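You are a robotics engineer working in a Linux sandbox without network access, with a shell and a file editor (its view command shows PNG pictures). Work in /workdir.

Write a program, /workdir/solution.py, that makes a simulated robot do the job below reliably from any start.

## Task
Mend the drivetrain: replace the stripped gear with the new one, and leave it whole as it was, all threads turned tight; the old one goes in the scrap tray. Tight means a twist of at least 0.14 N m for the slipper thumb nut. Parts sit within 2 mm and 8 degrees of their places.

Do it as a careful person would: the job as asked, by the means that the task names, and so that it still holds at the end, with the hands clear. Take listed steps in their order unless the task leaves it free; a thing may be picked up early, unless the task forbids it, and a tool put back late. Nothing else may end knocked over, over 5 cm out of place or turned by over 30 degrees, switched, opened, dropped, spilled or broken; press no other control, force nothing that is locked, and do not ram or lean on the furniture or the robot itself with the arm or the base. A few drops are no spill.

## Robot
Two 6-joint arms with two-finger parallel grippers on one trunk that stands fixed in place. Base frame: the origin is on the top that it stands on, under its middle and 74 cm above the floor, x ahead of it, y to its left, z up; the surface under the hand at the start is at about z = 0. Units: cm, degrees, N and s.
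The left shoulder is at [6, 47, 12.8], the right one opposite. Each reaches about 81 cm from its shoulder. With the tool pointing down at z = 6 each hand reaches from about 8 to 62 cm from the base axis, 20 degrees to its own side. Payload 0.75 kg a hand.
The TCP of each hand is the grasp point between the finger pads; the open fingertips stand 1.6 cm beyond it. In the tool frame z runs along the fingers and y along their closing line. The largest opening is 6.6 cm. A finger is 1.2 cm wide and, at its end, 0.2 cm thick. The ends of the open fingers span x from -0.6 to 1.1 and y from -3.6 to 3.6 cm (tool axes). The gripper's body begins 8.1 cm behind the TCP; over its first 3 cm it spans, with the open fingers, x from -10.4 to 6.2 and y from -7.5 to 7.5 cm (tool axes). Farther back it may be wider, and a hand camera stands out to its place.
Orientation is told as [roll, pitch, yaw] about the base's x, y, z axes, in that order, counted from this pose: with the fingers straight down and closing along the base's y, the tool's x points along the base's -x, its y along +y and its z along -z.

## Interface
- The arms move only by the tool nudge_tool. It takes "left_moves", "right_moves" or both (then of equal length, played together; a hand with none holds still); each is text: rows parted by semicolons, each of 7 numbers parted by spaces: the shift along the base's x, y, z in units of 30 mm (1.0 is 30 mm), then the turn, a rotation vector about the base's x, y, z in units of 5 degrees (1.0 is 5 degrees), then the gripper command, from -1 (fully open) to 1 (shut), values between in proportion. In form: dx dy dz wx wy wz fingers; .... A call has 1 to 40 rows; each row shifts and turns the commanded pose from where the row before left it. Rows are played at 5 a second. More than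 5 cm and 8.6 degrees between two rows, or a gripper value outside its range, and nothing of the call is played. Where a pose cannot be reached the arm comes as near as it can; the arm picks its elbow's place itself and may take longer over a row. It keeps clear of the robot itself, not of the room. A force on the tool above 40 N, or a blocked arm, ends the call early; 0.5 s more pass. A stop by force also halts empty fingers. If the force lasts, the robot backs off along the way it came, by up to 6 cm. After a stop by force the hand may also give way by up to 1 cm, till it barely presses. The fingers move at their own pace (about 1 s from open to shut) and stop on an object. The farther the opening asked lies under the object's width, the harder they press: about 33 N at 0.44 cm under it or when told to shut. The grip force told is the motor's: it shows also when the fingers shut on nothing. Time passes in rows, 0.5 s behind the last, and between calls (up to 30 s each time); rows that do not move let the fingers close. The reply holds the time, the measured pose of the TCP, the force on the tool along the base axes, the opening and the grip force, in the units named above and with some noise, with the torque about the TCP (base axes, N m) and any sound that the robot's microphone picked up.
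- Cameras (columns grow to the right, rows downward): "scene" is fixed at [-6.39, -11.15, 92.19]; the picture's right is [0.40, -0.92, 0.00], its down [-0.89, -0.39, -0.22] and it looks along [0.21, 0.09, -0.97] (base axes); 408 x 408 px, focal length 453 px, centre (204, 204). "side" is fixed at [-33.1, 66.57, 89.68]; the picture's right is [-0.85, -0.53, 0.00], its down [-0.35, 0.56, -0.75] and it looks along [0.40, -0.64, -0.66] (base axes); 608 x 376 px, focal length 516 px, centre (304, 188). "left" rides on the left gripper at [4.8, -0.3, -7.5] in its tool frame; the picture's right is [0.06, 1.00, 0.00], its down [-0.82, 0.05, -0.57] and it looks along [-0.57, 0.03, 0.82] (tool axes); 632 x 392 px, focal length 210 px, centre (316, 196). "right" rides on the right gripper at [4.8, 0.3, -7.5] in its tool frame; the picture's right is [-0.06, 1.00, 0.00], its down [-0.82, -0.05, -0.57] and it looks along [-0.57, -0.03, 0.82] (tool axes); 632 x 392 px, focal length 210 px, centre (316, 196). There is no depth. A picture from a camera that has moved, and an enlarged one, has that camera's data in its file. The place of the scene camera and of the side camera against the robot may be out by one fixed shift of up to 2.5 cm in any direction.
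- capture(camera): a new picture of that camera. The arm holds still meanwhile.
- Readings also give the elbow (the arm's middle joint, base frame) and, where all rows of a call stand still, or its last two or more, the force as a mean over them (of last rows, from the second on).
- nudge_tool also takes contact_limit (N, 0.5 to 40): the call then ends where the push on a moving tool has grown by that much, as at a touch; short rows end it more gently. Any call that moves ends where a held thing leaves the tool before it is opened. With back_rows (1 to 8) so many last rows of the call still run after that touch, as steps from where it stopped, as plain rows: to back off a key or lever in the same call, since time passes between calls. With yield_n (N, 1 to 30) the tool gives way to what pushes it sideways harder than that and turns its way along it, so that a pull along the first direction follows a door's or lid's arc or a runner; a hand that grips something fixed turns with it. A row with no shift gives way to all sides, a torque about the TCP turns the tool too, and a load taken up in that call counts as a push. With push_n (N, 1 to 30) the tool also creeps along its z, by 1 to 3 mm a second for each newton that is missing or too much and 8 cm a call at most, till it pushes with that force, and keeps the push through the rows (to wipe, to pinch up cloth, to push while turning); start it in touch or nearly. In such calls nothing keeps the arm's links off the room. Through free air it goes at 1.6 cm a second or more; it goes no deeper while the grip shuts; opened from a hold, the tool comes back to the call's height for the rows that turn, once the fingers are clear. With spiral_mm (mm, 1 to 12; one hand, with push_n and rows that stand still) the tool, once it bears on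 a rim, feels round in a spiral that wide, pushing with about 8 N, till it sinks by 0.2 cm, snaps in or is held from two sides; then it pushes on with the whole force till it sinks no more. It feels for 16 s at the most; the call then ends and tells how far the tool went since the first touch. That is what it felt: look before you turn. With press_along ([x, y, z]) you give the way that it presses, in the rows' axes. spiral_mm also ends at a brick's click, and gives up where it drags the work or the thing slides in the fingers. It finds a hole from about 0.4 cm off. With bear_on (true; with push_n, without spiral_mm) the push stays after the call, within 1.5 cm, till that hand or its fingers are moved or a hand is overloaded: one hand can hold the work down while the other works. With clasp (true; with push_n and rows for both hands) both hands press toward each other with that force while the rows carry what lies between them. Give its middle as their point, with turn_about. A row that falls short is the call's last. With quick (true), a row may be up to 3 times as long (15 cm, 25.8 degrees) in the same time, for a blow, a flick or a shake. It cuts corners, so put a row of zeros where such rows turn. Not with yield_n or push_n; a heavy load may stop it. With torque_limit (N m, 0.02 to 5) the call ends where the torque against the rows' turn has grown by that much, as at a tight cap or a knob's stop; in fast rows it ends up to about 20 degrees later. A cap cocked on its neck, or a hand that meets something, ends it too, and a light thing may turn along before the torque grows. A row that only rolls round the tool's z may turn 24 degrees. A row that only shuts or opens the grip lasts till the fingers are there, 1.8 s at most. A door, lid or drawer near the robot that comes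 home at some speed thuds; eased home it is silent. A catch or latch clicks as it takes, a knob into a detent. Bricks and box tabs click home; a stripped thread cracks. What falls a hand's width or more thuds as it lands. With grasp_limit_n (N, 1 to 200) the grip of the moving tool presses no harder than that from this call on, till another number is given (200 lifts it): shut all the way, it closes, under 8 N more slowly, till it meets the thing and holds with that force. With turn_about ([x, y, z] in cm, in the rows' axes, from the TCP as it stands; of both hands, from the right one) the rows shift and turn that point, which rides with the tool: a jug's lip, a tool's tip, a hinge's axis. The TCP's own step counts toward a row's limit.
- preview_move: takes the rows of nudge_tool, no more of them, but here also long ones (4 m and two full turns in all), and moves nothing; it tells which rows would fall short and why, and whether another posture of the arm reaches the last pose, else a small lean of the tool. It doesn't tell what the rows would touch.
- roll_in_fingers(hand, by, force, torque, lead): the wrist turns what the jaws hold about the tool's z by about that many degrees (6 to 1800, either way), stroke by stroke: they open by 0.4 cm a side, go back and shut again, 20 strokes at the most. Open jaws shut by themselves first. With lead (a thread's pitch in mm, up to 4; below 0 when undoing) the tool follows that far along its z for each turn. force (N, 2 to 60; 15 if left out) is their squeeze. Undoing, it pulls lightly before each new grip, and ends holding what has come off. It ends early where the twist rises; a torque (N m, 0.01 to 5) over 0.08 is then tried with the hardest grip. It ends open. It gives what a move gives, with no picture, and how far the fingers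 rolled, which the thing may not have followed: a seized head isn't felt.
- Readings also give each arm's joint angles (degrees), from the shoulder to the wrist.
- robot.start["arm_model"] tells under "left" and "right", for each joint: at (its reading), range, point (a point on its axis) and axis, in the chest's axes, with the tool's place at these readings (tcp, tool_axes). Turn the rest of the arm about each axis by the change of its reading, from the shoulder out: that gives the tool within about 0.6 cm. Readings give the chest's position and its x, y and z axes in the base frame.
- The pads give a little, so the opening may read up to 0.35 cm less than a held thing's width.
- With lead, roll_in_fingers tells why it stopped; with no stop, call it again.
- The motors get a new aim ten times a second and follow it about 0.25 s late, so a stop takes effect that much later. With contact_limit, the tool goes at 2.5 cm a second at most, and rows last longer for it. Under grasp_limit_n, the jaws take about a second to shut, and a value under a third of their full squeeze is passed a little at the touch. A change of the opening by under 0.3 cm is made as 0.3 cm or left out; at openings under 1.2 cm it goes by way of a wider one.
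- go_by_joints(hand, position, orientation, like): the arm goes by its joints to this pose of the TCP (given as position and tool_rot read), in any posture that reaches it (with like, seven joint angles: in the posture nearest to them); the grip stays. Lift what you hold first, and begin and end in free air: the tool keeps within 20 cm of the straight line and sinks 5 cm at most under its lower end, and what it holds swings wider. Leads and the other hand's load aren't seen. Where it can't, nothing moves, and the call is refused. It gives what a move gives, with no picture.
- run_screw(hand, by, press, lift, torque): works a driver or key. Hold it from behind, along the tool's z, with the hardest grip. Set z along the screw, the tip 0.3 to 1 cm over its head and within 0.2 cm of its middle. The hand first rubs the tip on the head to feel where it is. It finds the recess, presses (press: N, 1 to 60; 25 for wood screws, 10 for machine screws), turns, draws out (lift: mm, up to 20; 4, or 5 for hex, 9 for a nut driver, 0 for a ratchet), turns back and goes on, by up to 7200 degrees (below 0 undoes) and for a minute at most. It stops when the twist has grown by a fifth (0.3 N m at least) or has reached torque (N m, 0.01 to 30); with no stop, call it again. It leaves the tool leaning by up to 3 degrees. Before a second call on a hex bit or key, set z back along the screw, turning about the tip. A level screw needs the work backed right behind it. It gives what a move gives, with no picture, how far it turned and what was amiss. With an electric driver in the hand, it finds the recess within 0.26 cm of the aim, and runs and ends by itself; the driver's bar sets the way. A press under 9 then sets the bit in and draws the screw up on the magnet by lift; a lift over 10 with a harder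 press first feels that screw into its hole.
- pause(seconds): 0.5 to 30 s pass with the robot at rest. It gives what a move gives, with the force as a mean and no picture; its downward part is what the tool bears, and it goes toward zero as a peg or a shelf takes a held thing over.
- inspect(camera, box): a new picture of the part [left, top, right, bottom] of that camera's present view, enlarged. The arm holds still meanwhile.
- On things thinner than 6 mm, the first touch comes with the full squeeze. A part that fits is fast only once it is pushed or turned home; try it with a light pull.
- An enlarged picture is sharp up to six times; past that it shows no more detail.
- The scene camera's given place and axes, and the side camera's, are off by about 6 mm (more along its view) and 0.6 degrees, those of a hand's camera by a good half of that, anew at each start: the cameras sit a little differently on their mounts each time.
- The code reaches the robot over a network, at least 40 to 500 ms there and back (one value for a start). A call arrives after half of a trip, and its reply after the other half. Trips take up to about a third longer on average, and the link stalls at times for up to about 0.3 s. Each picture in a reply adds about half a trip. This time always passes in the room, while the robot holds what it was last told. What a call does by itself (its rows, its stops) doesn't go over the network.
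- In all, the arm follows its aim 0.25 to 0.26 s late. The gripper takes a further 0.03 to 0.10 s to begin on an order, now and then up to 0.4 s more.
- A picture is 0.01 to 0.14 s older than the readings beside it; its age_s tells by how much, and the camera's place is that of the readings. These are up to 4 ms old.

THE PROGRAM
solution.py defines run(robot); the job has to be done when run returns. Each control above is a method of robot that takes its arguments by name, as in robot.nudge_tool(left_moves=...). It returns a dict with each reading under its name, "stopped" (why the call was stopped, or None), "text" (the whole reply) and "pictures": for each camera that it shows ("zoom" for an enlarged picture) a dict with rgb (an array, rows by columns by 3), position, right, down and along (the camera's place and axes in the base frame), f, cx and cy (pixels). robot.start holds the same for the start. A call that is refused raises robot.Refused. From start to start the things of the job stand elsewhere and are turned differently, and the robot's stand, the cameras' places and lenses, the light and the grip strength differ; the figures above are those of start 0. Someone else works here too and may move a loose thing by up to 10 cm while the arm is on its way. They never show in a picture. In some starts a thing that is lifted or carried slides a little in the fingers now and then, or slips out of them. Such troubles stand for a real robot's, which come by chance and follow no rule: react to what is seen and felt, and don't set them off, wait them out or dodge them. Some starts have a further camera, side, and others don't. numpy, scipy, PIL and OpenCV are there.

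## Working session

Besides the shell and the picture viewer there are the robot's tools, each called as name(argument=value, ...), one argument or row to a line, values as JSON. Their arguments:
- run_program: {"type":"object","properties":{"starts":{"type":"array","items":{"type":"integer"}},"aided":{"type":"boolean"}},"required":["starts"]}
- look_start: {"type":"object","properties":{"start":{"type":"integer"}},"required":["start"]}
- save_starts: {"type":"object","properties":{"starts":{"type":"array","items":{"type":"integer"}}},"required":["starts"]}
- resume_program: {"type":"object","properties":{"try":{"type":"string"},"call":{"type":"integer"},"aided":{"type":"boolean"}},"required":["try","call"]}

Start 0 reads:
time_s: 0.0
left_position: [32.76, 12.94, 23.12]
left_tool_rot: [0.6, 0.5, -0.2]
left_ft_force: [0.2, 0.4, 0.0]
left_moment: [0.04, -0.02, 0.01]
left_finger_gap: 6.6
left_grasp_force: 0.0
left_joint angles: [51.8, 15.6, 0.0, 68.7, 0.0, 96.6, 51.5]
left_elbow: [14.51, 36.19, 40.11]
right_position: [35.68, -21.47, 23.16]
right_tool_rot: [-0.5, 0.7, 0.3]
right_ft_force: [-0.6, 0.3, 0.1]
right_moment: [-0.05, 0.05, 0.05]
right_finger_gap: 6.6
right_grasp_force: 0.1
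right_joint angles: [40.6, 6.8, 0.0, 80.8, 0.1, 93.3, 40.3]
right_elbow: [13.2, -40.81, 41.89]
chest position: [-0.0, 0.0, 12.81]
chest axes: [[1.0, 0.0004, 0.0], [-0.0004, 1.0, 0.0], [0.0, 0.0, 1.0]]
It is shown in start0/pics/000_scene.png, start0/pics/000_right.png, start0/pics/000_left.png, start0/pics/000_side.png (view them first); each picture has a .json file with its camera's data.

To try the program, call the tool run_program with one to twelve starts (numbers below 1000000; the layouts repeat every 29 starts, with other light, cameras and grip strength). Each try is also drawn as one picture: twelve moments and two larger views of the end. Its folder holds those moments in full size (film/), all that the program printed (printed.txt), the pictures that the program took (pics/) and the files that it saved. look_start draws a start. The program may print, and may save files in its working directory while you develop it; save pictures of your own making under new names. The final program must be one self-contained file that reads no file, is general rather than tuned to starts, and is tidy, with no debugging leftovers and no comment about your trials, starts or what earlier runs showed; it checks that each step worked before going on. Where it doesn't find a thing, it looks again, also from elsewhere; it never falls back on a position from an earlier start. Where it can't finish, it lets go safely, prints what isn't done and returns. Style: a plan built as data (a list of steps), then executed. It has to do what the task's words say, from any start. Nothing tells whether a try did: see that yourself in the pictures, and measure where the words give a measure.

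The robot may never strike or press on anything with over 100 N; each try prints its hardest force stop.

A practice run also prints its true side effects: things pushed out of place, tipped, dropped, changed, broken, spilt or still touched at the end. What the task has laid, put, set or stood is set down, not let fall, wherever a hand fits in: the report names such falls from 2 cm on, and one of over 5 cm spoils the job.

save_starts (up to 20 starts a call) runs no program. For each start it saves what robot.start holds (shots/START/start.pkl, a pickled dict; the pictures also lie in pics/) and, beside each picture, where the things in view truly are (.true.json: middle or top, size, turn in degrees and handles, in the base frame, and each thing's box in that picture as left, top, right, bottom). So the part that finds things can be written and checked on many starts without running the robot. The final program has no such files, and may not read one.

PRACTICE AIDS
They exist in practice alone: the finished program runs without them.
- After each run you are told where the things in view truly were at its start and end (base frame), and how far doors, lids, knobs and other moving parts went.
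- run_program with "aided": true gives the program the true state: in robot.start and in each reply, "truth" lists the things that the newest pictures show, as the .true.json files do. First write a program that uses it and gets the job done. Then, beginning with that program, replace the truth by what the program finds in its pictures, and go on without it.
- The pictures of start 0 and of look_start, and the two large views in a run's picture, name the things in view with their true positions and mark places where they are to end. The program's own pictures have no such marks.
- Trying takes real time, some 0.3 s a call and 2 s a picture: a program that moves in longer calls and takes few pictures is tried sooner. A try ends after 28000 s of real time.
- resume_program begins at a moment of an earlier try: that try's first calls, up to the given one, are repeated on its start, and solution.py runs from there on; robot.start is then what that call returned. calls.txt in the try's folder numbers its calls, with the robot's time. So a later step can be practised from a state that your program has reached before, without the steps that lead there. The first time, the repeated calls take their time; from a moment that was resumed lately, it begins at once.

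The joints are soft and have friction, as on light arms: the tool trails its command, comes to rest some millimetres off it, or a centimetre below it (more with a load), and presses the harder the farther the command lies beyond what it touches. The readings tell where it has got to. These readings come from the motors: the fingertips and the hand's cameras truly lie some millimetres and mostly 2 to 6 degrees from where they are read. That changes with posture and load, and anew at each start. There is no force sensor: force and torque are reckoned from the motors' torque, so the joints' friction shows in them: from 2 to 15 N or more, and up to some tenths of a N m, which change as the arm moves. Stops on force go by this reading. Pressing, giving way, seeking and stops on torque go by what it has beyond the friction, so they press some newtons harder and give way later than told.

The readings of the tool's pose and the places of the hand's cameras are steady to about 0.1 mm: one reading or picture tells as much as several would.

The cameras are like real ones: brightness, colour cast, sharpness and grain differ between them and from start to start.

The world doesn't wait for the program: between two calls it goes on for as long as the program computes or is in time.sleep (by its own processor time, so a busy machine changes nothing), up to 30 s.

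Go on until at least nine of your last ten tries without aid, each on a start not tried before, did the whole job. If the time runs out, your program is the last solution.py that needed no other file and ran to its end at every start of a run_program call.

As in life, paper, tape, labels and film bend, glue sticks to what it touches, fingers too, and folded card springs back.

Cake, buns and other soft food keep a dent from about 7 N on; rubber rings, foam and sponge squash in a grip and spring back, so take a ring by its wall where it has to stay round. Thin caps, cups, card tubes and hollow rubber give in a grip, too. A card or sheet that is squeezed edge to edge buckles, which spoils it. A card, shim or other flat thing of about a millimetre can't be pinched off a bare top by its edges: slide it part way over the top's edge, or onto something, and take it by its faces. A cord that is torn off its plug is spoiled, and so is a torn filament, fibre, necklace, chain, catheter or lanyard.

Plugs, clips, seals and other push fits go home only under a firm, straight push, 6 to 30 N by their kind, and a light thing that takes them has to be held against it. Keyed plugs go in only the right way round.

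```bash
cd /workdir; ls -laR . | head -60; nproc; free -g; python3 -V; pip list 2>/dev/null | head -60
```

```text
.:
total 16
drwxr-xr-x  4 agent agent 4096 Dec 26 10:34 .
drwxr-xr-x 22 root  root  4096 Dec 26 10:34 ..
drwxr-xr-x  2 agent agent 4096 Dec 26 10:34 pics
drwxr-xr-x  3 agent agent 4096 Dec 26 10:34 start0

./pics:
total 8
drwxr-xr-x 2 agent agent 4096 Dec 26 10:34 .
drwxr-xr-x 4 agent agent 4096 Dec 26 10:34 ..

./start0:
total 12
drwxr-xr-x 3 agent agent 4096 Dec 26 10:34 .
drwxr-xr-x 4 agent agent 4096 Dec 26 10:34 ..
drwxr-xr-x 2 agent agent 4096 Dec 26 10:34 pics

./start0/pics:
total 1304
drwxr-xr-x 2 agent agent   4096 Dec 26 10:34 .
drwxr-xr-x 3 agent agent   4096 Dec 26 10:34 ..
-rw-r--r-- 1 agent agent    193 Jan  1  1970 000_left.json
-rw-r--r-- 1 agent agent 380807 Jan  1  1970 000_left.png
-rw-r--r-- 1 agent agent    198 Jan  1  1970 000_right.json
-rw-r--r-- 1 agent agent 281307 Jan  1  1970 000_right.png
-rw-r--r-- 1 agent agent    195 Jan  1  1970 000_scene.json
-rw-r--r-- 1 agent agent 243418 Jan  1  1970 000_scene.png
-rw-r--r-- 1 agent agent    194 Jan  1  1970 000_side.json
-rw-r--r-- 1 agent agent 399800 Jan  1  1970 000_side.png
2
               total        used        free      shared  buff/cache   available
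Mem:               3           0           3           0           0           3
Swap:              0           0           0
Python 3.13.15
```

View /workdir/start0/pics/000_scene.png

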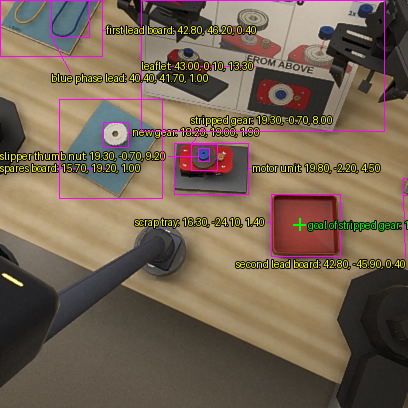

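View /workdir/start0/pics/000_right.png

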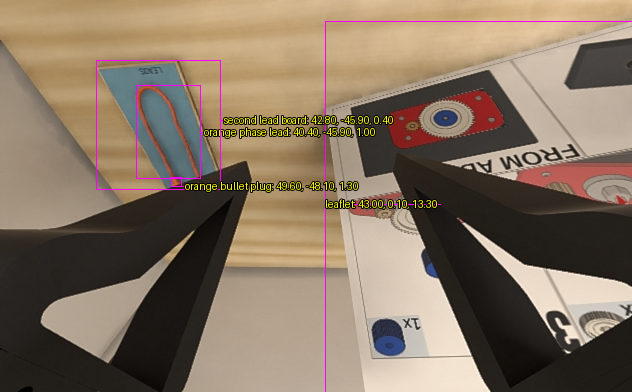

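View /workdir/start0/pics/000_left.png

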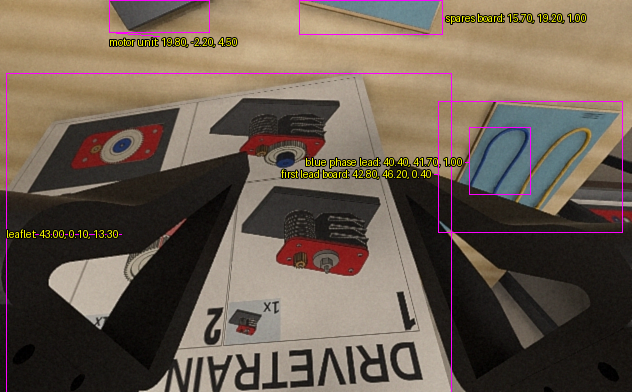

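View /workdir/start0/pics/000_side.png

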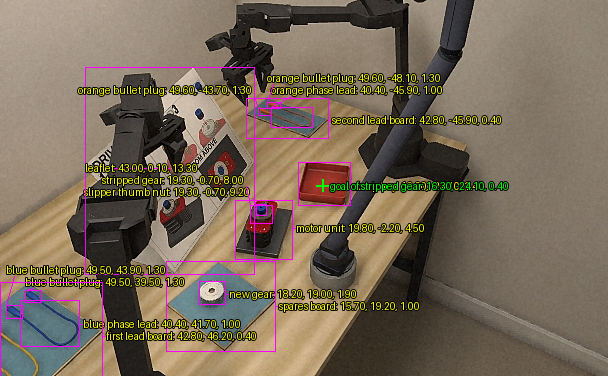

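save_starts(
  starts=[0,1,2,3,4,5,6,7,8,9,10,11,12,13,14,15,16,17,18,19],
)

```text
shots/0: start.pkl, pics/000_scene.true.json, pics/000_right.true.json, pics/000_left.true.json, pics/000_side.true.json
shots/1: start.pkl, pics/000_scene.true.json, pics/000_right.true.json, pics/000_left.true.json, pics/000_side.true.json
shots/2: start.pkl, pics/000_scene.true.json, pics/000_right.true.json, pics/000_left.true.json, pics/000_side.true.json
shots/3: start.pkl, pics/000_scene.true.json, pics/000_right.true.json, pics/000_left.true.json, pics/000_side.true.json
shots/4: start.pkl, pics/000_scene.true.json, pics/000_right.true.json, pics/000_left.true.json, pics/000_side.true.json
shots/5: start.pkl, pics/000_scene.true.json, pics/000_right.true.json, pics/000_left.true.json, pics/000_side.true.json
shots/6: start.pkl, pics/000_scene.true.json, pics/000_right.true.json, pics/000_left.true.json, pics/000_side.true.json
shots/7: start.pkl, pics/000_scene.true.json, pics/000_right.true.json, pics/000_left.true.json, pics/000_side.true.json
shots/8: start.pkl, pics/000_scene.true.json, pics/000_right.true.json, pics/000_left.true.json, pics/000_side.true.json
shots/9: start.pkl, pics/000_scene.true.json, pics/000_right.true.json, pics/000_left.true.json, pics/000_side.true.json
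shots/10: start.pkl, pics/000_scene.true.json, pics/000_right.true.json, pics/000_left.true.json, pics/000_side.true.json
shots/11: start.pkl, pics/000_scene.true.json, pics/000_right.true.json, pics/000_left.true.json, pics/000_side.true.json
shots/12: start.pkl, pics/000_scene.true.json, pics/000_right.true.json, pics/000_left.true.json, pics/000_side.true.json
shots/13: start.pkl, pics/000_scene.true.json, pics/000_right.true.json, pics/000_left.true.json, pics/000_side.true.json
shots/14: start.pkl, pics/000_scene.true.json, pics/000_right.true.json, pics/000_left.true.json, pics/000_side.true.json
shots/15: start.pkl, pics/000_scene.true.json, pics/000_right.true.json, pics/000_left.true.json, pics/000_side.true.json
shots/16: start.pkl, pics/000_scene.true.json, pics/000_right.true.json, pics/000_left.true.json, pics/000_side.true.json
shots/17: start.pkl, pics/000_scene.true.json, pics/000_right.true.json, pics/000_left.true.json, pics/000_side.true.json
shots/18: start.pkl, pics/000_scene.true.json, pics/000_right.true.json, pics/000_left.true.json, pics/000_side.true.json
shots/19: start.pkl, pics/000_scene.true.json, pics/000_right.true.json, pics/000_left.true.json, pics/000_side.true.json
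```

```bash
cd /workdir; cat start0/pics/*.json; ls -R shots | head -40; python3 -c "
import numpy, scipy, cv2, PIL; print(numpy.__version__, scipy.__version__, cv2.__version__, PIL.__version__)"; python3 -c "import matplotlib"; python3 -c "import sklearn"; python3 -c "import torch"; which gcc g++
```

```text
{"position": [27.99, 12.55, 30.7], "right": [-0.0537, 0.9985, 0.0103], "down": [0.8234, 0.0385, 0.5662], "along": [0.5649, 0.0389, -0.8242], "f": 209.9, "cx": 316.0, "cy": 196.0, "age_s": 0.13}{"position": [30.94, -21.09, 30.74], "right": [0.0565, 0.9983, -0.0106], "down": [0.8253, -0.0408, 0.5632], "along": [0.5618, -0.0406, -0.8263], "f": 209.9, "cx": 316.0, "cy": 196.0, "age_s": 0.109}{"position": [-6.39, -11.15, 92.19], "right": [0.3988, -0.917, 0.0], "down": [-0.8937, -0.3887, -0.2243], "along": [0.2057, 0.0895, -0.9745], "f": 453.4, "cx": 204.0, "cy": 204.0, "age_s": 0.112}{"position": [-33.1, 66.57, 89.68], "right": [-0.8478, -0.5303, 0.0], "down": [-0.351, 0.561, -0.7497], "along": [0.3976, -0.6356, -0.6618], "f": 516.5, "cx": 304.0, "cy": 188.0, "age_s": 0.136}shots:
0
1
10
11
12
13
14
15
16
17
18
19
2
3
4
5
6
7
8
9

shots/0:
pics
start.pkl

shots/0/pics:
000_left.json
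000_left.png
000_left.true.json
000_right.json
000_right.png
000_right.true.json
000_scene.json
000_scene.png
000_scene.true.json
000_side.json
000_side.png
000_side.true.json

2.3.5 1.16.1 4.12.0 12.3.0Traceback (most recent call last):
  File "<string>", line 1, in <module>
    import matplotlib
ModuleNotFoundError: No module named 'matplotlib'
Traceback (most recent call last):
  File "<string>", line 1, in <module>
    import sklearn
ModuleNotFoundError: No module named 'sklearn'
Traceback (most recent call last):
  File "<string>", line 1, in <module>
    import torch
ModuleNotFoundError: No module named 'torch'
which: no gcc in (/usr/local/sbin:/usr/local/bin:/usr/sbin:/usr/bin:/sbin:/bin)
which: no g++ in (/usr/local/sbin:/usr/local/bin:/usr/sbin:/usr/bin:/sbin:/bin)
```

```bash
cd /workdir; cat shots/0/pics/000_scene.true.json; echo; cat shots/0/pics/000_side.true.json | head -c 1500; python3 -c "
import pickle
d=pickle.load(open('shots/0/start.pkl','rb'))
for k,v in d.items():
    if k=='pictures':
        for c,p in v.items(): print(c,{a:(b.shape if hasattr(b,'shape') and b.ndim>1 else b) for a,b in p.items()})
    else: print(k,repr(v))
"
```

```text
{"time_s": 0.0, "things": [{"name": "motor unit", "centre": [19.8, -2.2, 4.5], "size": [15.0, 10.0, 9.0], "yaw": -69.0, "tilt": 0, "foot_top_z": [0.0, 9.1], "box": [174, 143, 248, 194]}, {"name": "new gear", "centre": [18.2, 19.0, 1.9], "size": [5.0, 5.0, 1.0], "yaw": -96.0, "tilt": 0, "foot_top_z": [1.4, 2.4], "box": [103, 122, 128, 147]}, {"name": "slipper thumb nut", "centre": [19.3, -0.7, 9.2], "size": [2.2, 2.2, 1.4], "yaw": -69.0, "tilt": 0, "foot_top_z": [8.5, 9.9], "box": [198, 148, 209, 161]}, {"name": "stripped gear", "centre": [19.3, -0.7, 8.0], "size": [5.0, 5.0, 1.0], "yaw": -69.0, "tilt": 0, "foot_top_z":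 [7.5, 8.5], "box": [191, 144, 217, 170]}, {"name": "scrap", "top": [16.3, -24.1, 0.4], "size": [12.4, 11.4], "yaw": -67.0}, {"name": "leaflet", "centre": [43.0, 0.1, 13.3], "size": [42.0, 19.3, 26.5], "yaw": -78.0, "tilt": 0, "foot_top_z": [0.0, 26.5], "box": [141, 0, 384, 131]}, {"name": "spares board", "centre": [15.7, 19.2, 1.0], "size": [15.0, 17.0, 1.9], "yaw": -96.0, "tilt": 0, "foot_top_z": [0.0, 1.9], "box": [59, 99, 162, 198]}, {"name": "scrap tray", "centre": [16.3, -24.1, 1.4], "size": [13.0, 12.0, 2.8], "yaw": -67.0, "tilt": 0, "foot_top_z": [0.0, 2.8], "box": [271, 194, 340, 256]}, {"name": "orange phase lead", "centre": [40.4, -45.9, 1.0], "corners": [[34.6, -44.0, 0.9], [34.7, -47.1, 0.9], [47.4, -48.1, 1.3], [47.4, -43.7, 1.3]], "top_z": 1.3}, {"name": "orange bullet plug", "centre": [49.6, -43.7, 1.3], "size": [1.2, 1.2, 4.7], "yaw": -90.0, "tilt": 90, "foot_top_z": [0.7, 1.9]}, {"name": "second lead board", "centre": [42.8, -45.9, 0.4], "size": [11.0, 23.0, 0.7], "yaw": -90.0, "tilt": 0, "foot_top_z": [0.0, 0.7], "box": [403, 178, 408, 195]}, {"name": "orange bullet plug", "centre": [49.6, -48.1, 1.3], "size": [1.2, 1.2, 4.7], "yaw": -90.0, "tilt": 90, "foot_top_z": [0.7, 1.9]}, {"name": "blue phase lead", "centre": [40.4, 41.7, 1.0], "corners": [[34.8, 43.4, 0.9], [35.3, 39.8, 0.9], [47.4, 39.5, 1.3], [47.4, 43.9, 1.3]], "top_z": 1.3, "box": [51, 0, 89, 37]}, {"name": "blue bullet plug", "centre": [49.5, 39.5, 1.3], "size": [1.2, 1.2, 4.7], "yaw": -90.0, "tilt": 90, "foot_top_z": [0.7, 1.9]}, {"name": "blue bullet plug", "centre": [49.5, 43.9, 1.3], "size": [1.2, 1.2, 4.7], "yaw": -90.0, "tilt": 90, "foot_top_z": [0.7, 1.9]}, {"name": "first lead board", "centre": [42.8, 46.2, 0.4], "size": [18.0, 23.0, 0.7], "yaw": -90.0, "tilt": 0, "foot_top_z": [0.0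, 0.7], "box": [0, 0, 102, 56]}]}
{"time_s": 0.0, "things": [{"name": "motor unit", "centre": [19.8, -2.2, 4.5], "size": [15.0, 10.0, 9.0], "yaw": -69.0, "tilt": 0, "foot_top_z": [0.0, 9.1], "box": [235, 200, 292, 259]}, {"name": "new gear", "centre": [18.2, 19.0, 1.9], "size": [5.0, 5.0, 1.0], "yaw": -96.0, "tilt": 0, "foot_top_z": [1.4, 2.4], "box": [199, 281, 225, 304]}, {"name": "slipper thumb nut", "centre": [19.3, -0.7, 9.2], "size": [2.2, 2.2, 1.4], "yaw": -69.0, "tilt": 0, "foot_top_z": [8.5, 9.9], "box": [256, 204, 266, 215]}, {"name": "stripped gear", "centre": [19.3, -0.7, 8.0], "size": [5.0, 5.0, 1.0], "yaw": -69.0, "tilt": 0, "foot_top_z": [7.5, 8.5], "box": [250, 205, 272, 223]}, {"name": "scrap", "top": [16.3, -24.1, 0.4], "size": [12.4, 11.4], "yaw": -67.0}, {"name": "leaflet", "centre": [43.0, 0.1, 13.3], "size": [42.0, 19.3, 26.5], "yaw": -78.0, "tilt": 0, "foot_top_z": [0.0, 26.5], "box": [85, 67, 254, 274]}, {"name": "spares board", "centre": [15.7, 19.2, 1.0], "size": [15.0, 17.0, 1.9], "yaw": -96.0, "tilt": 0, "foot_top_z": [0.0, 1.9], "box": [166, 261, 275, 351]}, {"name": "scrap tray", "centre": [16.3, -24.1, 1.4], "size": [13.0, 12.0, 2.8], "yaw": -67.0, "tilt": 0, "foot_top_z": [0.0, 2.8], "box": [298, 162, 350, 205]}, {"name": "orange phase lead", "centre": [40.4, -45.9, 1.0], "corners": [[34.6, -44.0, 0.9], [34.7, -47.1, 0.9], [47.4, -48.1, 1.3], [47.4, -43.7, 1.3]], "top_z": 1.3, "box": [271, 107, 312, 127]}, {"name": "orange bullet plug", "centre": [49.6, -43.7, 1.3], "size": [1.stopped None
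text 'time_s: 0.0\nleft_position: [32.76, 12.94, 23.12]\nleft_tool_rot: [0.6, 0.5, -0.2]\nleft_ft_force: [0.2, 0.4, 0.0]\nleft_moment: [0.04, -0.02, 0.01]\nleft_finger_gap: 6.6\nleft_grasp_force: 0.0\nleft_joint angles: [51.8, 15.6, 0.0, 68.7, 0.0, 96.6, 51.5]\nleft_elbow: [14.51, 36.19, 40.11]\nright_position: [35.68, -21.47, 23.16]\nright_tool_rot: [-0.5, 0.7, 0.3]\nright_ft_force: [-0.6, 0.3, 0.1]\nright_moment: [-0.05, 0.05, 0.05]\nright_finger_gap: 6.6\nright_grasp_force: 0.1\nright_joint angles: [40.6, 6.8, 0.0, 80.8, 0.1, 93.3, 40.3]\nright_elbow: [13.2, -40.81, 41.89]\nchest position: [-0.0, 0.0, 12.81]\nchest axes: [[1.0, 0.0004, 0.0], [-0.0004, 1.0, 0.0], [0.0, 0.0, 1.0]]'
time_s 0.0
left_position [32.76, 12.94, 23.12]
left_tool_rot [0.6, 0.5, -0.2]
left_ft_force [0.2, 0.4, 0.0]
left_moment [0.04, -0.02, 0.01]
left_finger_gap 6.6
left_grasp_force 0.0
left_joint angles [51.8, 15.6, 0.0, 68.7, 0.0, 96.6, 51.5]
left_elbow [14.51, 36.19, 40.11]
right_position [35.68, -21.47, 23.16]
right_tool_rot [-0.5, 0.7, 0.3]
right_ft_force [-0.6, 0.3, 0.1]
right_moment [-0.05, 0.05, 0.05]
right_finger_gap 6.6
right_grasp_force 0.1
right_joint angles [40.6, 6.8, 0.0, 80.8, 0.1, 93.3, 40.3]
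right_elbow [13.2, -40.81, 41.89]
chest position [-0.0, 0.0, 12.81]
chest axes [[1.0, 0.0004, 0.0], [-0.0004, 1.0, 0.0], [0.0, 0.0, 1.0]]
scene {'position': array([ -6.39, -11.15,  92.19]), 'right': array([ 0.3988, -0.917 ,  0.    ]), 'down': array([-0.8937, -0.3887, -0.2243]), 'along': array([ 0.2057,  0.0895, -0.9745]), 'f': 453.4, 'cx': 204.0, 'cy': 204.0, 'age_s': 0.112, 'rgb': (408, 408, 3)}
right {'position': array([ 30.94, -21.09,  30.74]), 'right': array([ 0.0565,  0.9983, -0.0106]), 'down': array([ 0.8253, -0.0408,  0.5632]), 'along': array([ 0.5618, -0.0406, -0.8263]), 'f': 209.9, 'cx': 316.0, 'cy': 196.0, 'age_s': 0.109, 'rgb': (392, 632, 3)}
left {'position': array([27.99, 12.55, 30.7 ]), 'right': array([-0.0537,  0.9985,  0.0103]), 'down': array([0.8234, 0.0385, 0.5662]), 'along': array([ 0.5649,  0.0389, -0.8242]), 'f': 209.9, 'cx': 316.0, 'cy': 196.0, 'age_s': 0.13, 'rgb': (392, 632, 3)}
side {'position': array([-33.1 ,  66.57,  89.68]), 'right': array([-0.8478, -0.5303,  0.    ]), 'down': array([-0.351 ,  0.561 , -0.7497]), 'along': array([ 0.3976, -0.6356, -0.6618]), 'f': 516.5, 'cx': 304.0, 'cy': 188.0, 'age_s': 0.136, 'rgb': (376, 608, 3)}
arm_model {'left': {'at': [51.85, 15.59, 0.0, 68.66, 0.04, 96.61, 51.54], 'range': [[-175.0, 175.0], [-104.0, 70.0], [0.0, 0.0], [2.0, 178.0], [-175.0, 175.0], [-105.0, 126.0], [-175.0, 175.0]], 'point': [[6.0, 47.0, -4.8], [6.0, 47.0, 0.0], [6.0, 47.0, 0.0], [14.53, 36.15, 27.3], [26.82, 20.5, 29.3], [32.96, 12.68, 30.3], [32.86, 12.8, 19.83]], 'axis': [[0.0, 0.0, -1.0], [0.7864, 0.6178, 0.0], [0.0, 0.0, 0.0], [0.7864, 0.6178, 0.0], [-0.6147, 0.7824, -0.1002], [0.7864, 0.6177, -0.0007], [0.0099, -0.0114, 0.9999]], 'slides': [False, False, False, False, False, False, False], 'tcp': [32.77, 12.9, 10.33], 'tool_axes':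 [[-0.9999, 0.0047, 0.0092], [0.0048, 0.9999, 0.0113], [-0.0091, 0.0114, -0.9999]]}, 'right': {'at': [40.62, 6.79, 0.0, 80.83, 0.14, 93.27, 40.34], 'range': [[-175.0, 175.0], [-104.0, 70.0], [0.0, 0.0], [2.0, 178.0], [-175.0, 175.0], [-105.0, 126.0], [-175.0, 175.0]], 'point': [[6.0, -47.0, -4.8], [6.0, -47.0, 0.0], [6.0, -47.0, 0.0], [13.18, -40.84, 29.09], [28.35, -27.83, 29.92], [35.93, -21.32, 30.33], [35.79, -21.41, 19.86]], 'axis': [[0.0, 0.0, 1.0], [-0.6511, 0.759, 0.0], [0.0, 0.0, 0.0], [-0.6511, 0.759, 0.0], [0.7583, 0.6505, 0.0414], [-0.6512, 0.7589, 0.0025], [-0.0134, -0.0082, -0.9999]], 'slides': [False, False, False, False, False, False, False], 'tcp': [35.67, -21.49, 10.36], 'tool_axes': [[-0.9999, -0.0043, 0.0127], [-0.0044, 1.0, -0.0082], [-0.0126, -0.0082, -0.9999]]}}
```

save_starts(
  starts=[20,21,22,23,24,25,26,27,28,29,30,31,32,33,34,35,36,37,38,39],
)

```text
shots/20: start.pkl, pics/000_scene.true.json, pics/000_right.true.json, pics/000_left.true.json, pics/000_side.true.json
shots/21: start.pkl, pics/000_scene.true.json, pics/000_right.true.json, pics/000_left.true.json, pics/000_side.true.json
shots/22: start.pkl, pics/000_scene.true.json, pics/000_right.true.json, pics/000_left.true.json, pics/000_side.true.json
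shots/23: start.pkl, pics/000_scene.true.json, pics/000_right.true.json, pics/000_left.true.json, pics/000_side.true.json
shots/24: start.pkl, pics/000_scene.true.json, pics/000_right.true.json, pics/000_left.true.json, pics/000_side.true.json
shots/25: start.pkl, pics/000_scene.true.json, pics/000_right.true.json, pics/000_left.true.json, pics/000_side.true.json
shots/26: start.pkl, pics/000_scene.true.json, pics/000_right.true.json, pics/000_left.true.json, pics/000_side.true.json
shots/27: start.pkl, pics/000_scene.true.json, pics/000_right.true.json, pics/000_left.true.json, pics/000_side.true.json
shots/28: start.pkl, pics/000_scene.true.json, pics/000_right.true.json, pics/000_left.true.json, pics/000_side.true.json
shots/29: start.pkl, pics/000_scene.true.json, pics/000_right.true.json, pics/000_left.true.json, pics/000_side.true.json
shots/30: start.pkl, pics/000_scene.true.json, pics/000_right.true.json, pics/000_left.true.json, pics/000_side.true.json
shots/31: start.pkl, pics/000_scene.true.json, pics/000_right.true.json, pics/000_left.true.json, pics/000_side.true.json
shots/32: start.pkl, pics/000_scene.true.json, pics/000_right.true.json, pics/000_left.true.json, pics/000_side.true.json
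shots/33: start.pkl, pics/000_scene.true.json, pics/000_right.true.json, pics/000_left.true.json, pics/000_side.true.json
shots/34: start.pkl, pics/000_scene.true.json, pics/000_right.true.json, pics/000_left.true.json, pics/000_side.true.json
shots/35: start.pkl, pics/000_scene.true.json, pics/000_right.true.json, pics/000_left.true.json, pics/000_side.true.json
shots/36: start.pkl, pics/000_scene.true.json, pics/000_right.true.json, pics/000_left.true.json, pics/000_side.true.json
shots/37: start.pkl, pics/000_scene.true.json, pics/000_right.true.json, pics/000_left.true.json, pics/000_side.true.json
shots/38: start.pkl, pics/000_scene.true.json, pics/000_right.true.json, pics/000_left.true.json, pics/000_side.true.json
shots/39: start.pkl, pics/000_scene.true.json, pics/000_right.true.json, pics/000_left.true.json, pics/000_side.true.json
```

```bash
cd /workdir; mkdir -p dev; cat > dev/tab.py <<'E'
import json,pickle,glob,numpy as np
from PIL import Image
ims=[]
for s in range(40):
    d=pickle.load(open(f'shots/{s}/start.pkl','rb'))
    T={}
    for f in glob.glob(f'shots/{s}/pics/*.true.json'):
        for t in json.load(open(f))['things']: T[t['name']]=t
    def g(n):
        t=T.get(n)
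        return 'none' if t is None else '%s y%d'%(t['centre'],t['yaw'])
    print(s,list(d['pictures'])[3:],'M',g('motor unit'),'G',g('stripped gear'),'N',g('new gear'),'B',g('spares board'),'T',g('scrap tray'),'L',g('leaflet'))
    if s<3 or s==29: print('   ',sorted(T))
    ims.append(d['pictures']['scene']['rgb'])
for k in range(2):
    rows=[np.hstack(ims[k*20+r*5:k*20+r*5+5]) for r in range(4)]
    Image.fromarray(np.vstack(rows)).save(f'dev/scenes{k}.png')
E
python3 dev/tab.py
```

```text
0 ['side'] M [19.8, -2.2, 4.5] y-69 G [19.3, -0.7, 8.0] y-69 N [18.2, 19.0, 1.9] y-96 B [15.7, 19.2, 1.0] y-96 T [16.3, -24.1, 1.4] y-67 L [43.0, 0.1, 13.3] y-78
    ['blue bullet plug', 'blue phase lead', 'first lead board', 'leaflet', 'motor unit', 'new gear', 'orange bullet plug', 'orange phase lead', 'scrap', 'scrap tray', 'second lead board', 'slipper thumb nut', 'spares board', 'stripped gear']
1 ['side'] M [18.5, -1.9, 4.5] y-109 G [19.0, -0.4, 8.0] y-109 N [16.5, 20.3, 1.9] y-94 B [14.0, 20.5, 1.0] y-94 T [12.5, -26.3, 1.4] y-102 L [39.6, -1.0, 13.3] y-92
    ['blue bullet plug', 'blue phase lead', 'first lead board', 'leaflet', 'motor unit', 'new gear', 'orange phase lead', 'scrap', 'scrap tray', 'second lead board', 'slipper thumb nut', 'spares board', 'stripped gear']
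2 ['side'] M [19.9, 1.7, 4.5] y-101 G [20.2, 3.2, 8.0] y-101 N [17.9, 20.8, 1.9] y-91 B [15.4, 20.8, 1.0] y-91 T [14.2, -23.7, 1.4] y-94 L [43.1, 1.0, 13.3] y-88
    ['blue bullet plug', 'blue phase lead', 'first lead board', 'leaflet', 'motor unit', 'new gear', 'orange bullet plug', 'orange phase lead', 'scrap', 'scrap tray', 'second lead board', 'slipper thumb nut', 'spares board', 'stripped gear', 'yellow phase lead']
3 ['side'] M [17.2, -2.5, 4.5] y-79 G [16.9, -0.9, 8.0] y-79 N [16.2, 20.3, 1.9] y-88 B [13.7, 20.2, 1.0] y-88 T [13.2, -26.2, 1.4] y-81 L [39.9, -0.4, 13.3] y-80
4 ['side'] M [15.7, -6.6, 4.5] y-103 G [16.1, -5.1, 8.0] y-103 N [18.0, 17.6, 1.9] y-87 B [15.5, 17.4, 1.0] y-87 T [12.4, -25.8, 1.4] y-95 L [43.1, -0.6, 13.3] y-106
5 ['side'] M [15.3, -6.5, 4.5] y-83 G [15.1, -4.9, 8.0] y-83 N [10.5, 14.8, 1.9] y-92 B [8.0, 14.9, 1.0] y-92 T [12.7, -26.9, 1.4] y-105 L [36.0, -3.9, 13.3] y-94
6 ['side'] M [18.7, -5.1, 4.5] y-66 G [18.0, -3.7, 8.0] y-66 N [16.2, 14.0, 1.9] y-99 B [13.8, 14.3, 1.0] y-99 T [17.5, -24.9, 1.4] y-80 L [40.2, -9.1, 13.3] y-83
7 ['side'] M [16.7, -7.6, 4.5] y-91 G [16.7, -6.0, 8.0] y-91 N [10.1, 15.6, 1.9] y-102 B none T [10.5, -28.1, 1.4] y-81 L [38.7, -5.5, 13.3] y-86
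8 ['side'] M [16.2, 0.4, 4.5] y-59 G [15.3, 1.7, 8.0] y-59 N [16.6, 19.4, 1.9] y-85 B [14.1, 19.2, 1.0] y-85 T [17.6, -25.2, 1.4] y-102 L [42.5, -0.2, 13.3] y-80
9 ['side'] M [19.6, -8.1, 4.5] y-119 G [20.4, -6.7, 8.0] y-119 N [18.0, 16.2, 1.9] y-82 B [15.5, 15.9, 1.0] y-82 T [12.7, -27.0, 1.4] y-111 L [42.1, -4.7, 13.3] y-81
10 ['side'] M [15.2, -5.7, 4.5] y-114 G [15.9, -4.3, 8.0] y-114 N [18.1, 22.2, 1.9] y-94 B [15.6, 22.4, 1.0] y-94 T [14.2, -25.8, 1.4] y-104 L [41.8, 1.6, 13.3] y-73
11 ['side'] M [15.3, -3.8, 4.5] y-105 G [15.7, -2.3, 8.0] y-105 N [12.2, 19.0, 1.9] y-121 B [10.1, 20.3, 1.0] y-121 T [8.9, -21.9, 1.4] y-90 L [39.6, 0.9, 13.3] y-94
12 ['side'] M [20.9, -6.9, 4.5] y-69 G [20.3, -5.4, 8.0] y-69 N [16.8, 18.3, 1.9] y-87 B [14.3, 18.2, 1.0] y-87 T [13.6, -26.8, 1.4] y-59 L [40.8, -4.6, 13.3] y-92
13 ['side'] M [20.3, -1.7, 4.5] y-83 G [20.2, -0.1, 8.0] y-83 N [15.3, 23.0, 1.9] y-86 B [12.8, 22.9, 1.0] y-86 T [17.0, -23.7, 1.4] y-92 L [43.6, -1.3, 13.3] y-80
14 ['side'] M [21.6, -1.9, 4.5] y-77 G [21.2, -0.3, 8.0] y-77 N [17.6, 18.8, 1.9] y-117 B [15.4, 19.9, 1.0] y-117 T [16.8, -25.1, 1.4] y-105 L [43.7, -4.0, 13.3] y-96
15 ['side'] M [11.7, -4.4, 4.5] y-87 G [11.6, -2.8, 8.0] y-87 N [11.0, 16.1, 1.9] y-79 B [8.5, 15.6, 1.0] y-79 T [10.8, -25.8, 1.4] y-118 L [36.4, -8.6, 13.3] y-80
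16 ['side'] M [22.8, -1.6, 4.5] y-87 G [22.7, 0.0, 8.0] y-87 N [18.1, 22.4, 1.9] y-105 B [15.7, 23.1, 1.0] y-105 T [13.0, -23.5, 1.4] y-84 L [42.6, 0.6, 13.3] y-85
17 ['side'] M [18.0, 0.8, 4.5] y-89 G [18.0, 2.4, 8.0] y-89 N [17.3, 23.0, 1.9] y-72 B [14.9, 22.3, 1.0] y-72 T [15.8, -19.8, 1.4] y-94 L [39.7, -2.0, 13.3] y-84
18 ['side'] M [18.2, -1.2, 4.5] y-117 G [19.0, 0.2, 8.0] y-117 N [17.7, 23.0, 1.9] y-84 B [15.2, 22.7, 1.0] y-84 T [17.0, -24.6, 1.4] y-75 L [41.7, -0.9, 13.3] y-88
19 ['side'] M [20.4, 1.1, 4.5] y-77 G [20.0, 2.6, 8.0] y-77 N [17.3, 22.4, 1.9] y-107 B [14.9, 23.1, 1.0] y-107 T [14.9, -20.0, 1.4] y-92 L [44.3, -2.8, 13.3] y-82
20 ['side'] M [16.8, -1.9, 4.5] y-102 G [17.2, -0.3, 8.0] y-102 N [18.0, 19.6, 1.9] y-88 B [15.5, 19.5, 1.0] y-88 T [16.0, -23.9, 1.4] y-95 L [40.1, -1.3, 13.3] y-88
21 ['side'] M [14.2, -1.4, 4.5] y-69 G [13.7, 0.1, 8.0] y-69 N [13.2, 22.5, 1.9] y-108 B [10.8, 23.3, 1.0] y-108 T [9.8, -25.2, 1.4] y-87 L [37.4, -4.8, 13.3] y-90
22 ['side'] M [18.1, -2.5, 4.5] y-134 G [19.3, -1.4, 8.0] y-134 N [16.9, 19.1, 1.9] y-104 B [14.5, 19.8, 1.0] y-104 T [16.2, -26.4, 1.4] y-67 L [39.9, -2.8, 13.3] y-91
23 ['side'] M [19.8, -1.2, 4.5] y-126 G [20.7, 0.1, 8.0] y-126 N [14.9, 21.3, 1.9] y-86 B [12.4, 21.1, 1.0] y-86 T [16.2, -25.0, 1.4] y-100 L [43.7, -0.3, 13.3] y-96
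24 ['side'] M [19.3, 0.6, 4.5] y-127 G [20.2, 1.8, 8.0] y-127 N [16.0, 19.3, 1.9] y-89 B [13.5, 19.3, 1.0] y-89 T [12.3, -25.7, 1.4] y-121 L [44.3, 0.8, 13.3] y-88
25 ['side'] M [18.4, -6.2, 4.5] y-154 G [19.8, -5.5, 8.0] y-154 N [17.1, 16.8, 1.9] y-105 B [14.6, 17.4, 1.0] y-105 T [14.8, -24.2, 1.4] y-111 L [42.7, -2.9, 13.3] y-100
26 ['side'] M [20.7, -6.7, 4.5] y-62 G [20.0, -5.3, 8.0] y-62 N [17.5, 11.7, 1.9] y-94 B [15.0, 11.9, 1.0] y-94 T [16.8, -30.6, 1.4] y-121 L [42.6, -5.3, 13.3] y-89
27 ['side'] M [18.0, -6.0, 4.5] y-76 G [17.6, -4.5, 8.0] y-76 N [15.4, 22.0, 1.9] y-66 B [13.1, 21.0, 1.0] y-66 T [16.2, -23.4, 1.4] y-84 L [43.9, -2.3, 13.3] y-74
28 ['side'] M [19.5, -5.8, 4.5] y-59 G [18.6, -4.5, 8.0] y-59 N [17.1, 14.5, 1.9] y-94 B [14.6, 14.7, 1.0] y-94 T [15.6, -27.0, 1.4] y-77 L [42.0, -8.2, 13.3] y-97
29 ['side'] M [19.8, -2.2, 4.5] y-69 G [19.3, -0.7, 8.0] y-69 N [18.2, 19.0, 1.9] y-96 B [15.7, 19.2, 1.0] y-96 T [16.3, -24.1, 1.4] y-67 L [43.0, 0.1, 13.3] y-78
    ['blue phase lead', 'first lead board', 'leaflet', 'motor unit', 'new gear', 'orange bullet plug', 'orange phase lead', 'scrap', 'scrap tray', 'second lead board', 'slipper thumb nut', 'spares board', 'stripped gear']
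30 ['side'] M [18.5, -1.9, 4.5] y-109 G [19.0, -0.4, 8.0] y-109 N [16.5, 20.3, 1.9] y-94 B [14.0, 20.5, 1.0] y-94 T [12.5, -26.3, 1.4] y-102 L [39.6, -1.0, 13.3] y-92
31 ['side'] M [19.9, 1.7, 4.5] y-101 G [20.2, 3.2, 8.0] y-101 N [17.9, 20.8, 1.9] y-91 B [15.4, 20.8, 1.0] y-91 T [14.2, -23.7, 1.4] y-94 L [43.1, 1.0, 13.3] y-88
32 ['side'] M [17.2, -2.5, 4.5] y-79 G [16.9, -0.9, 8.0] y-79 N [16.2, 20.3, 1.9] y-88 B [13.7, 20.2, 1.0] y-88 T [13.2, -26.2, 1.4] y-81 L [39.9, -0.4, 13.3] y-80
33 ['side'] M [15.7, -6.7, 4.5] y-103 G [16.1, -5.1, 8.0] y-103 N [18.0, 17.6, 1.9] y-87 B [15.5, 17.4, 1.0] y-87 T [12.4, -25.8, 1.4] y-95 L [43.1, -0.6, 13.3] y-106
34 ['side'] M [15.3, -6.5, 4.5] y-83 G [15.1, -4.9, 8.0] y-83 N [10.5, 14.8, 1.9] y-92 B [8.0, 14.9, 1.0] y-92 T [12.7, -26.9, 1.4] y-105 L [36.0, -3.9, 13.3] y-94
35 ['side'] M [18.7, -5.1, 4.5] y-66 G [18.0, -3.7, 8.0] y-66 N [16.3, 14.0, 1.9] y-99 B [13.8, 14.3, 1.0] y-99 T [17.5, -24.9, 1.4] y-80 L [40.2, -9.1, 13.3] y-83
36 ['side'] M [16.7, -7.6, 4.5] y-91 G [16.7, -6.0, 8.0] y-91 N [10.1, 15.6, 1.9] y-102 B none T [10.5, -28.1, 1.4] y-81 L [38.7, -5.5, 13.3] y-86
37 ['side'] M [16.2, 0.4, 4.5] y-59 G [15.3, 1.7, 8.0] y-59 N [16.6, 19.4, 1.9] y-85 B [14.1, 19.2, 1.0] y-85 T [17.5, -25.2, 1.4] y-102 L [42.5, -0.3, 13.3] y-80
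38 ['side'] M [19.6, -8.1, 4.5] y-119 G [20.4, -6.6, 8.0] y-119 N [18.0, 16.2, 1.9] y-82 B none T [12.7, -27.0, 1.4] y-111 L [42.1, -4.7, 13.3] y-81
39 ['side'] M [15.2, -5.7, 4.5] y-114 G [15.9, -4.3, 8.0] y-114 N [18.1, 22.2, 1.9] y-94 B [15.6, 22.4, 1.0] y-94 T [14.2, -25.8, 1.4] y-104 L [41.8, 1.6, 13.3] y-73
```

View /workdir/dev/scenes0.png

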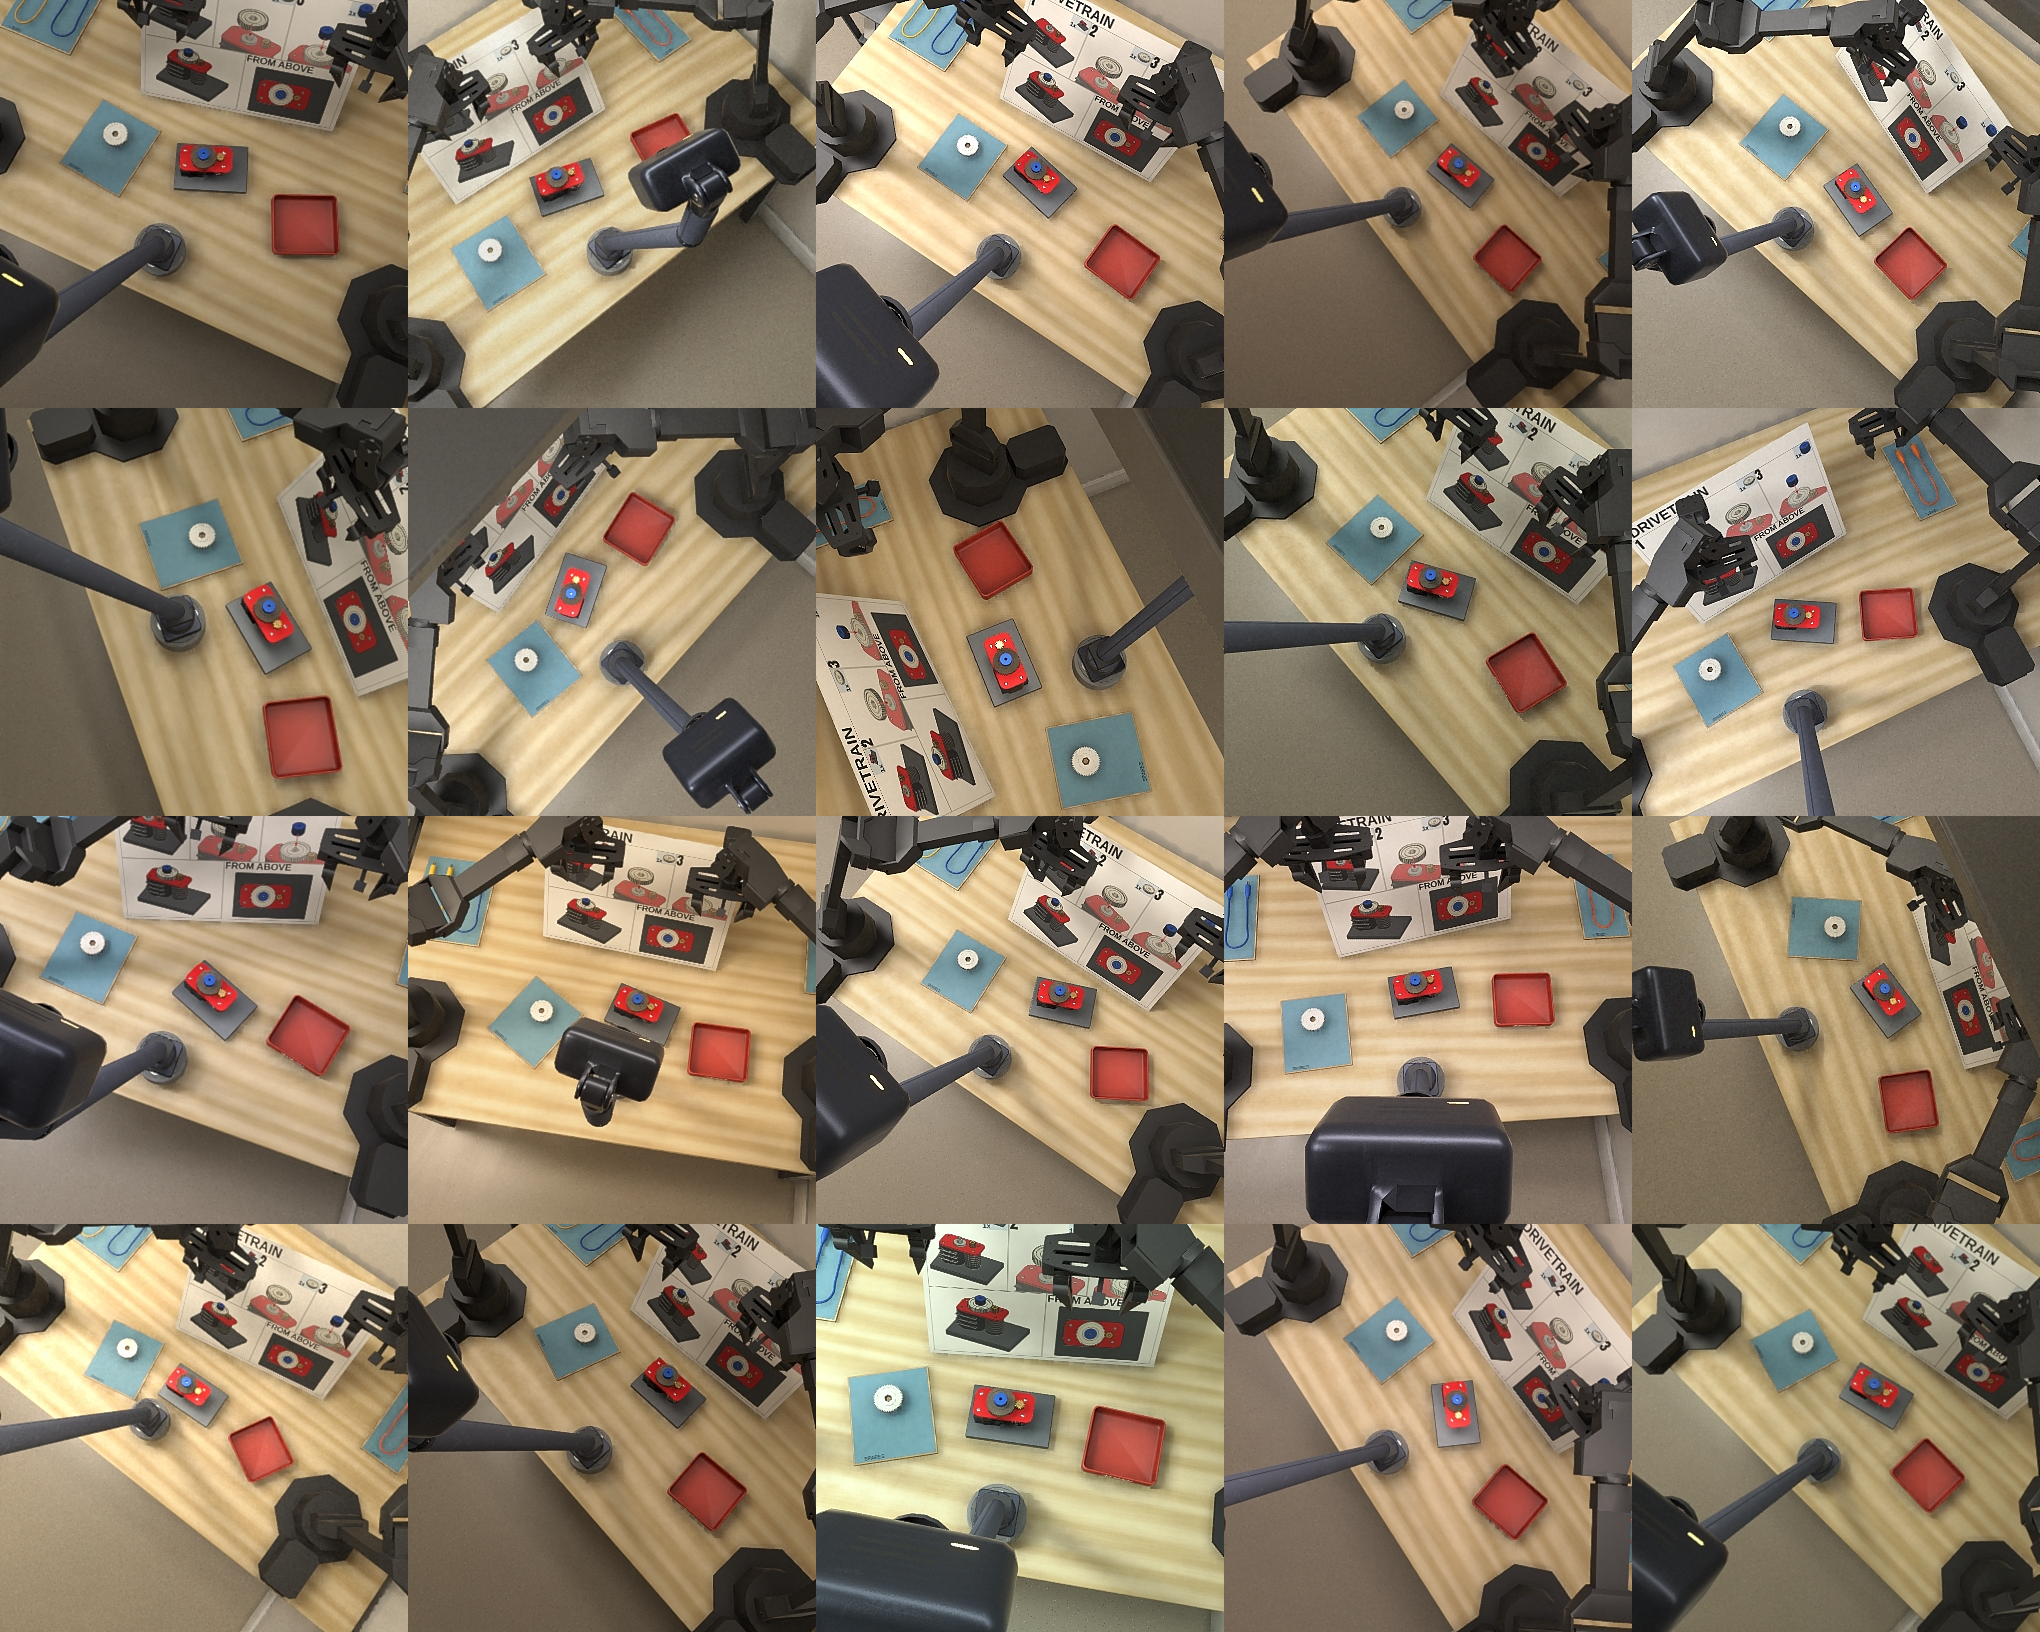

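```bash
cd /workdir; cat > solution.py <<'E'
import numpy as np, pickle
from PIL import Image
from scipy.spatial.transform import Rotation as Rot
def run(robot):
    def sv(name,r,cam):
        p=r['pictures'][cam]; Image.fromarray(p['rgb']).save(name+'.png'); print(name,{k:(v.shape if k=='rgb' else v) for k,v in p.items()}, r['time_s'])
    sv('z_motor',robot.inspect(camera='scene',box=[170,130,250,200]),'zoom')
    sv('z_gear',robot.inspect(camera='scene',box=[85,105,145,165]),'zoom')
    sv('z_motor_side',robot.inspect(camera='side',box=[225,190,300,265]),'zoom')
    sv('z_gear_side',robot.inspect(camera='side',box=[180,265,245,320]),'zoom')
    # both hands back a little to see the leaflet
    r=robot.nudge_tool(left_moves=';'.join(['-0.5 0.3 0.1 0 0 0 -1']*10),right_moves=';'.join(['-0.5 -0.3 0.1 0 0 0 -1']*10))
    print(r['text']); print(r.keys(), r['pictures'].keys())
    sv('z_leaf',robot.inspect(camera='scene',box=[140,0,390,135]),'zoom')
    sv('z_leaf_side',robot.inspect(camera='side',box=[80,60,260,280]),'zoom')
    r=robot.nudge_tool(left_moves=';'.join(['0 0 0 0 0 0 -1']*10),right_moves=';'.join(['-0.1 0.95 -0.15 0 0 0 -1']*10))
    print(r['text'])
    sv('r1',robot.capture(camera='right'),'right')
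    sv('l1',robot.capture(camera='left'),'left')
    sv('s1',robot.capture(camera='side'),'side')
    sv('z_r1',robot.inspect(camera='right',box=[200,0,440,200]),'zoom')
    sv('z_l1',robot.inspect(camera='left',box=[200,0,440,200]),'zoom')
    print(robot.preview_move(right_moves='0 0 0 0 0 18 -1; 0 0 0 0 0 18 -1; 0 0 0 0 0 -54 -1; 0 0 0 0 0 -18 -1'))
    print([a for a in dir(robot) if not a.startswith('_')])
E
```

```text
(no output)
```

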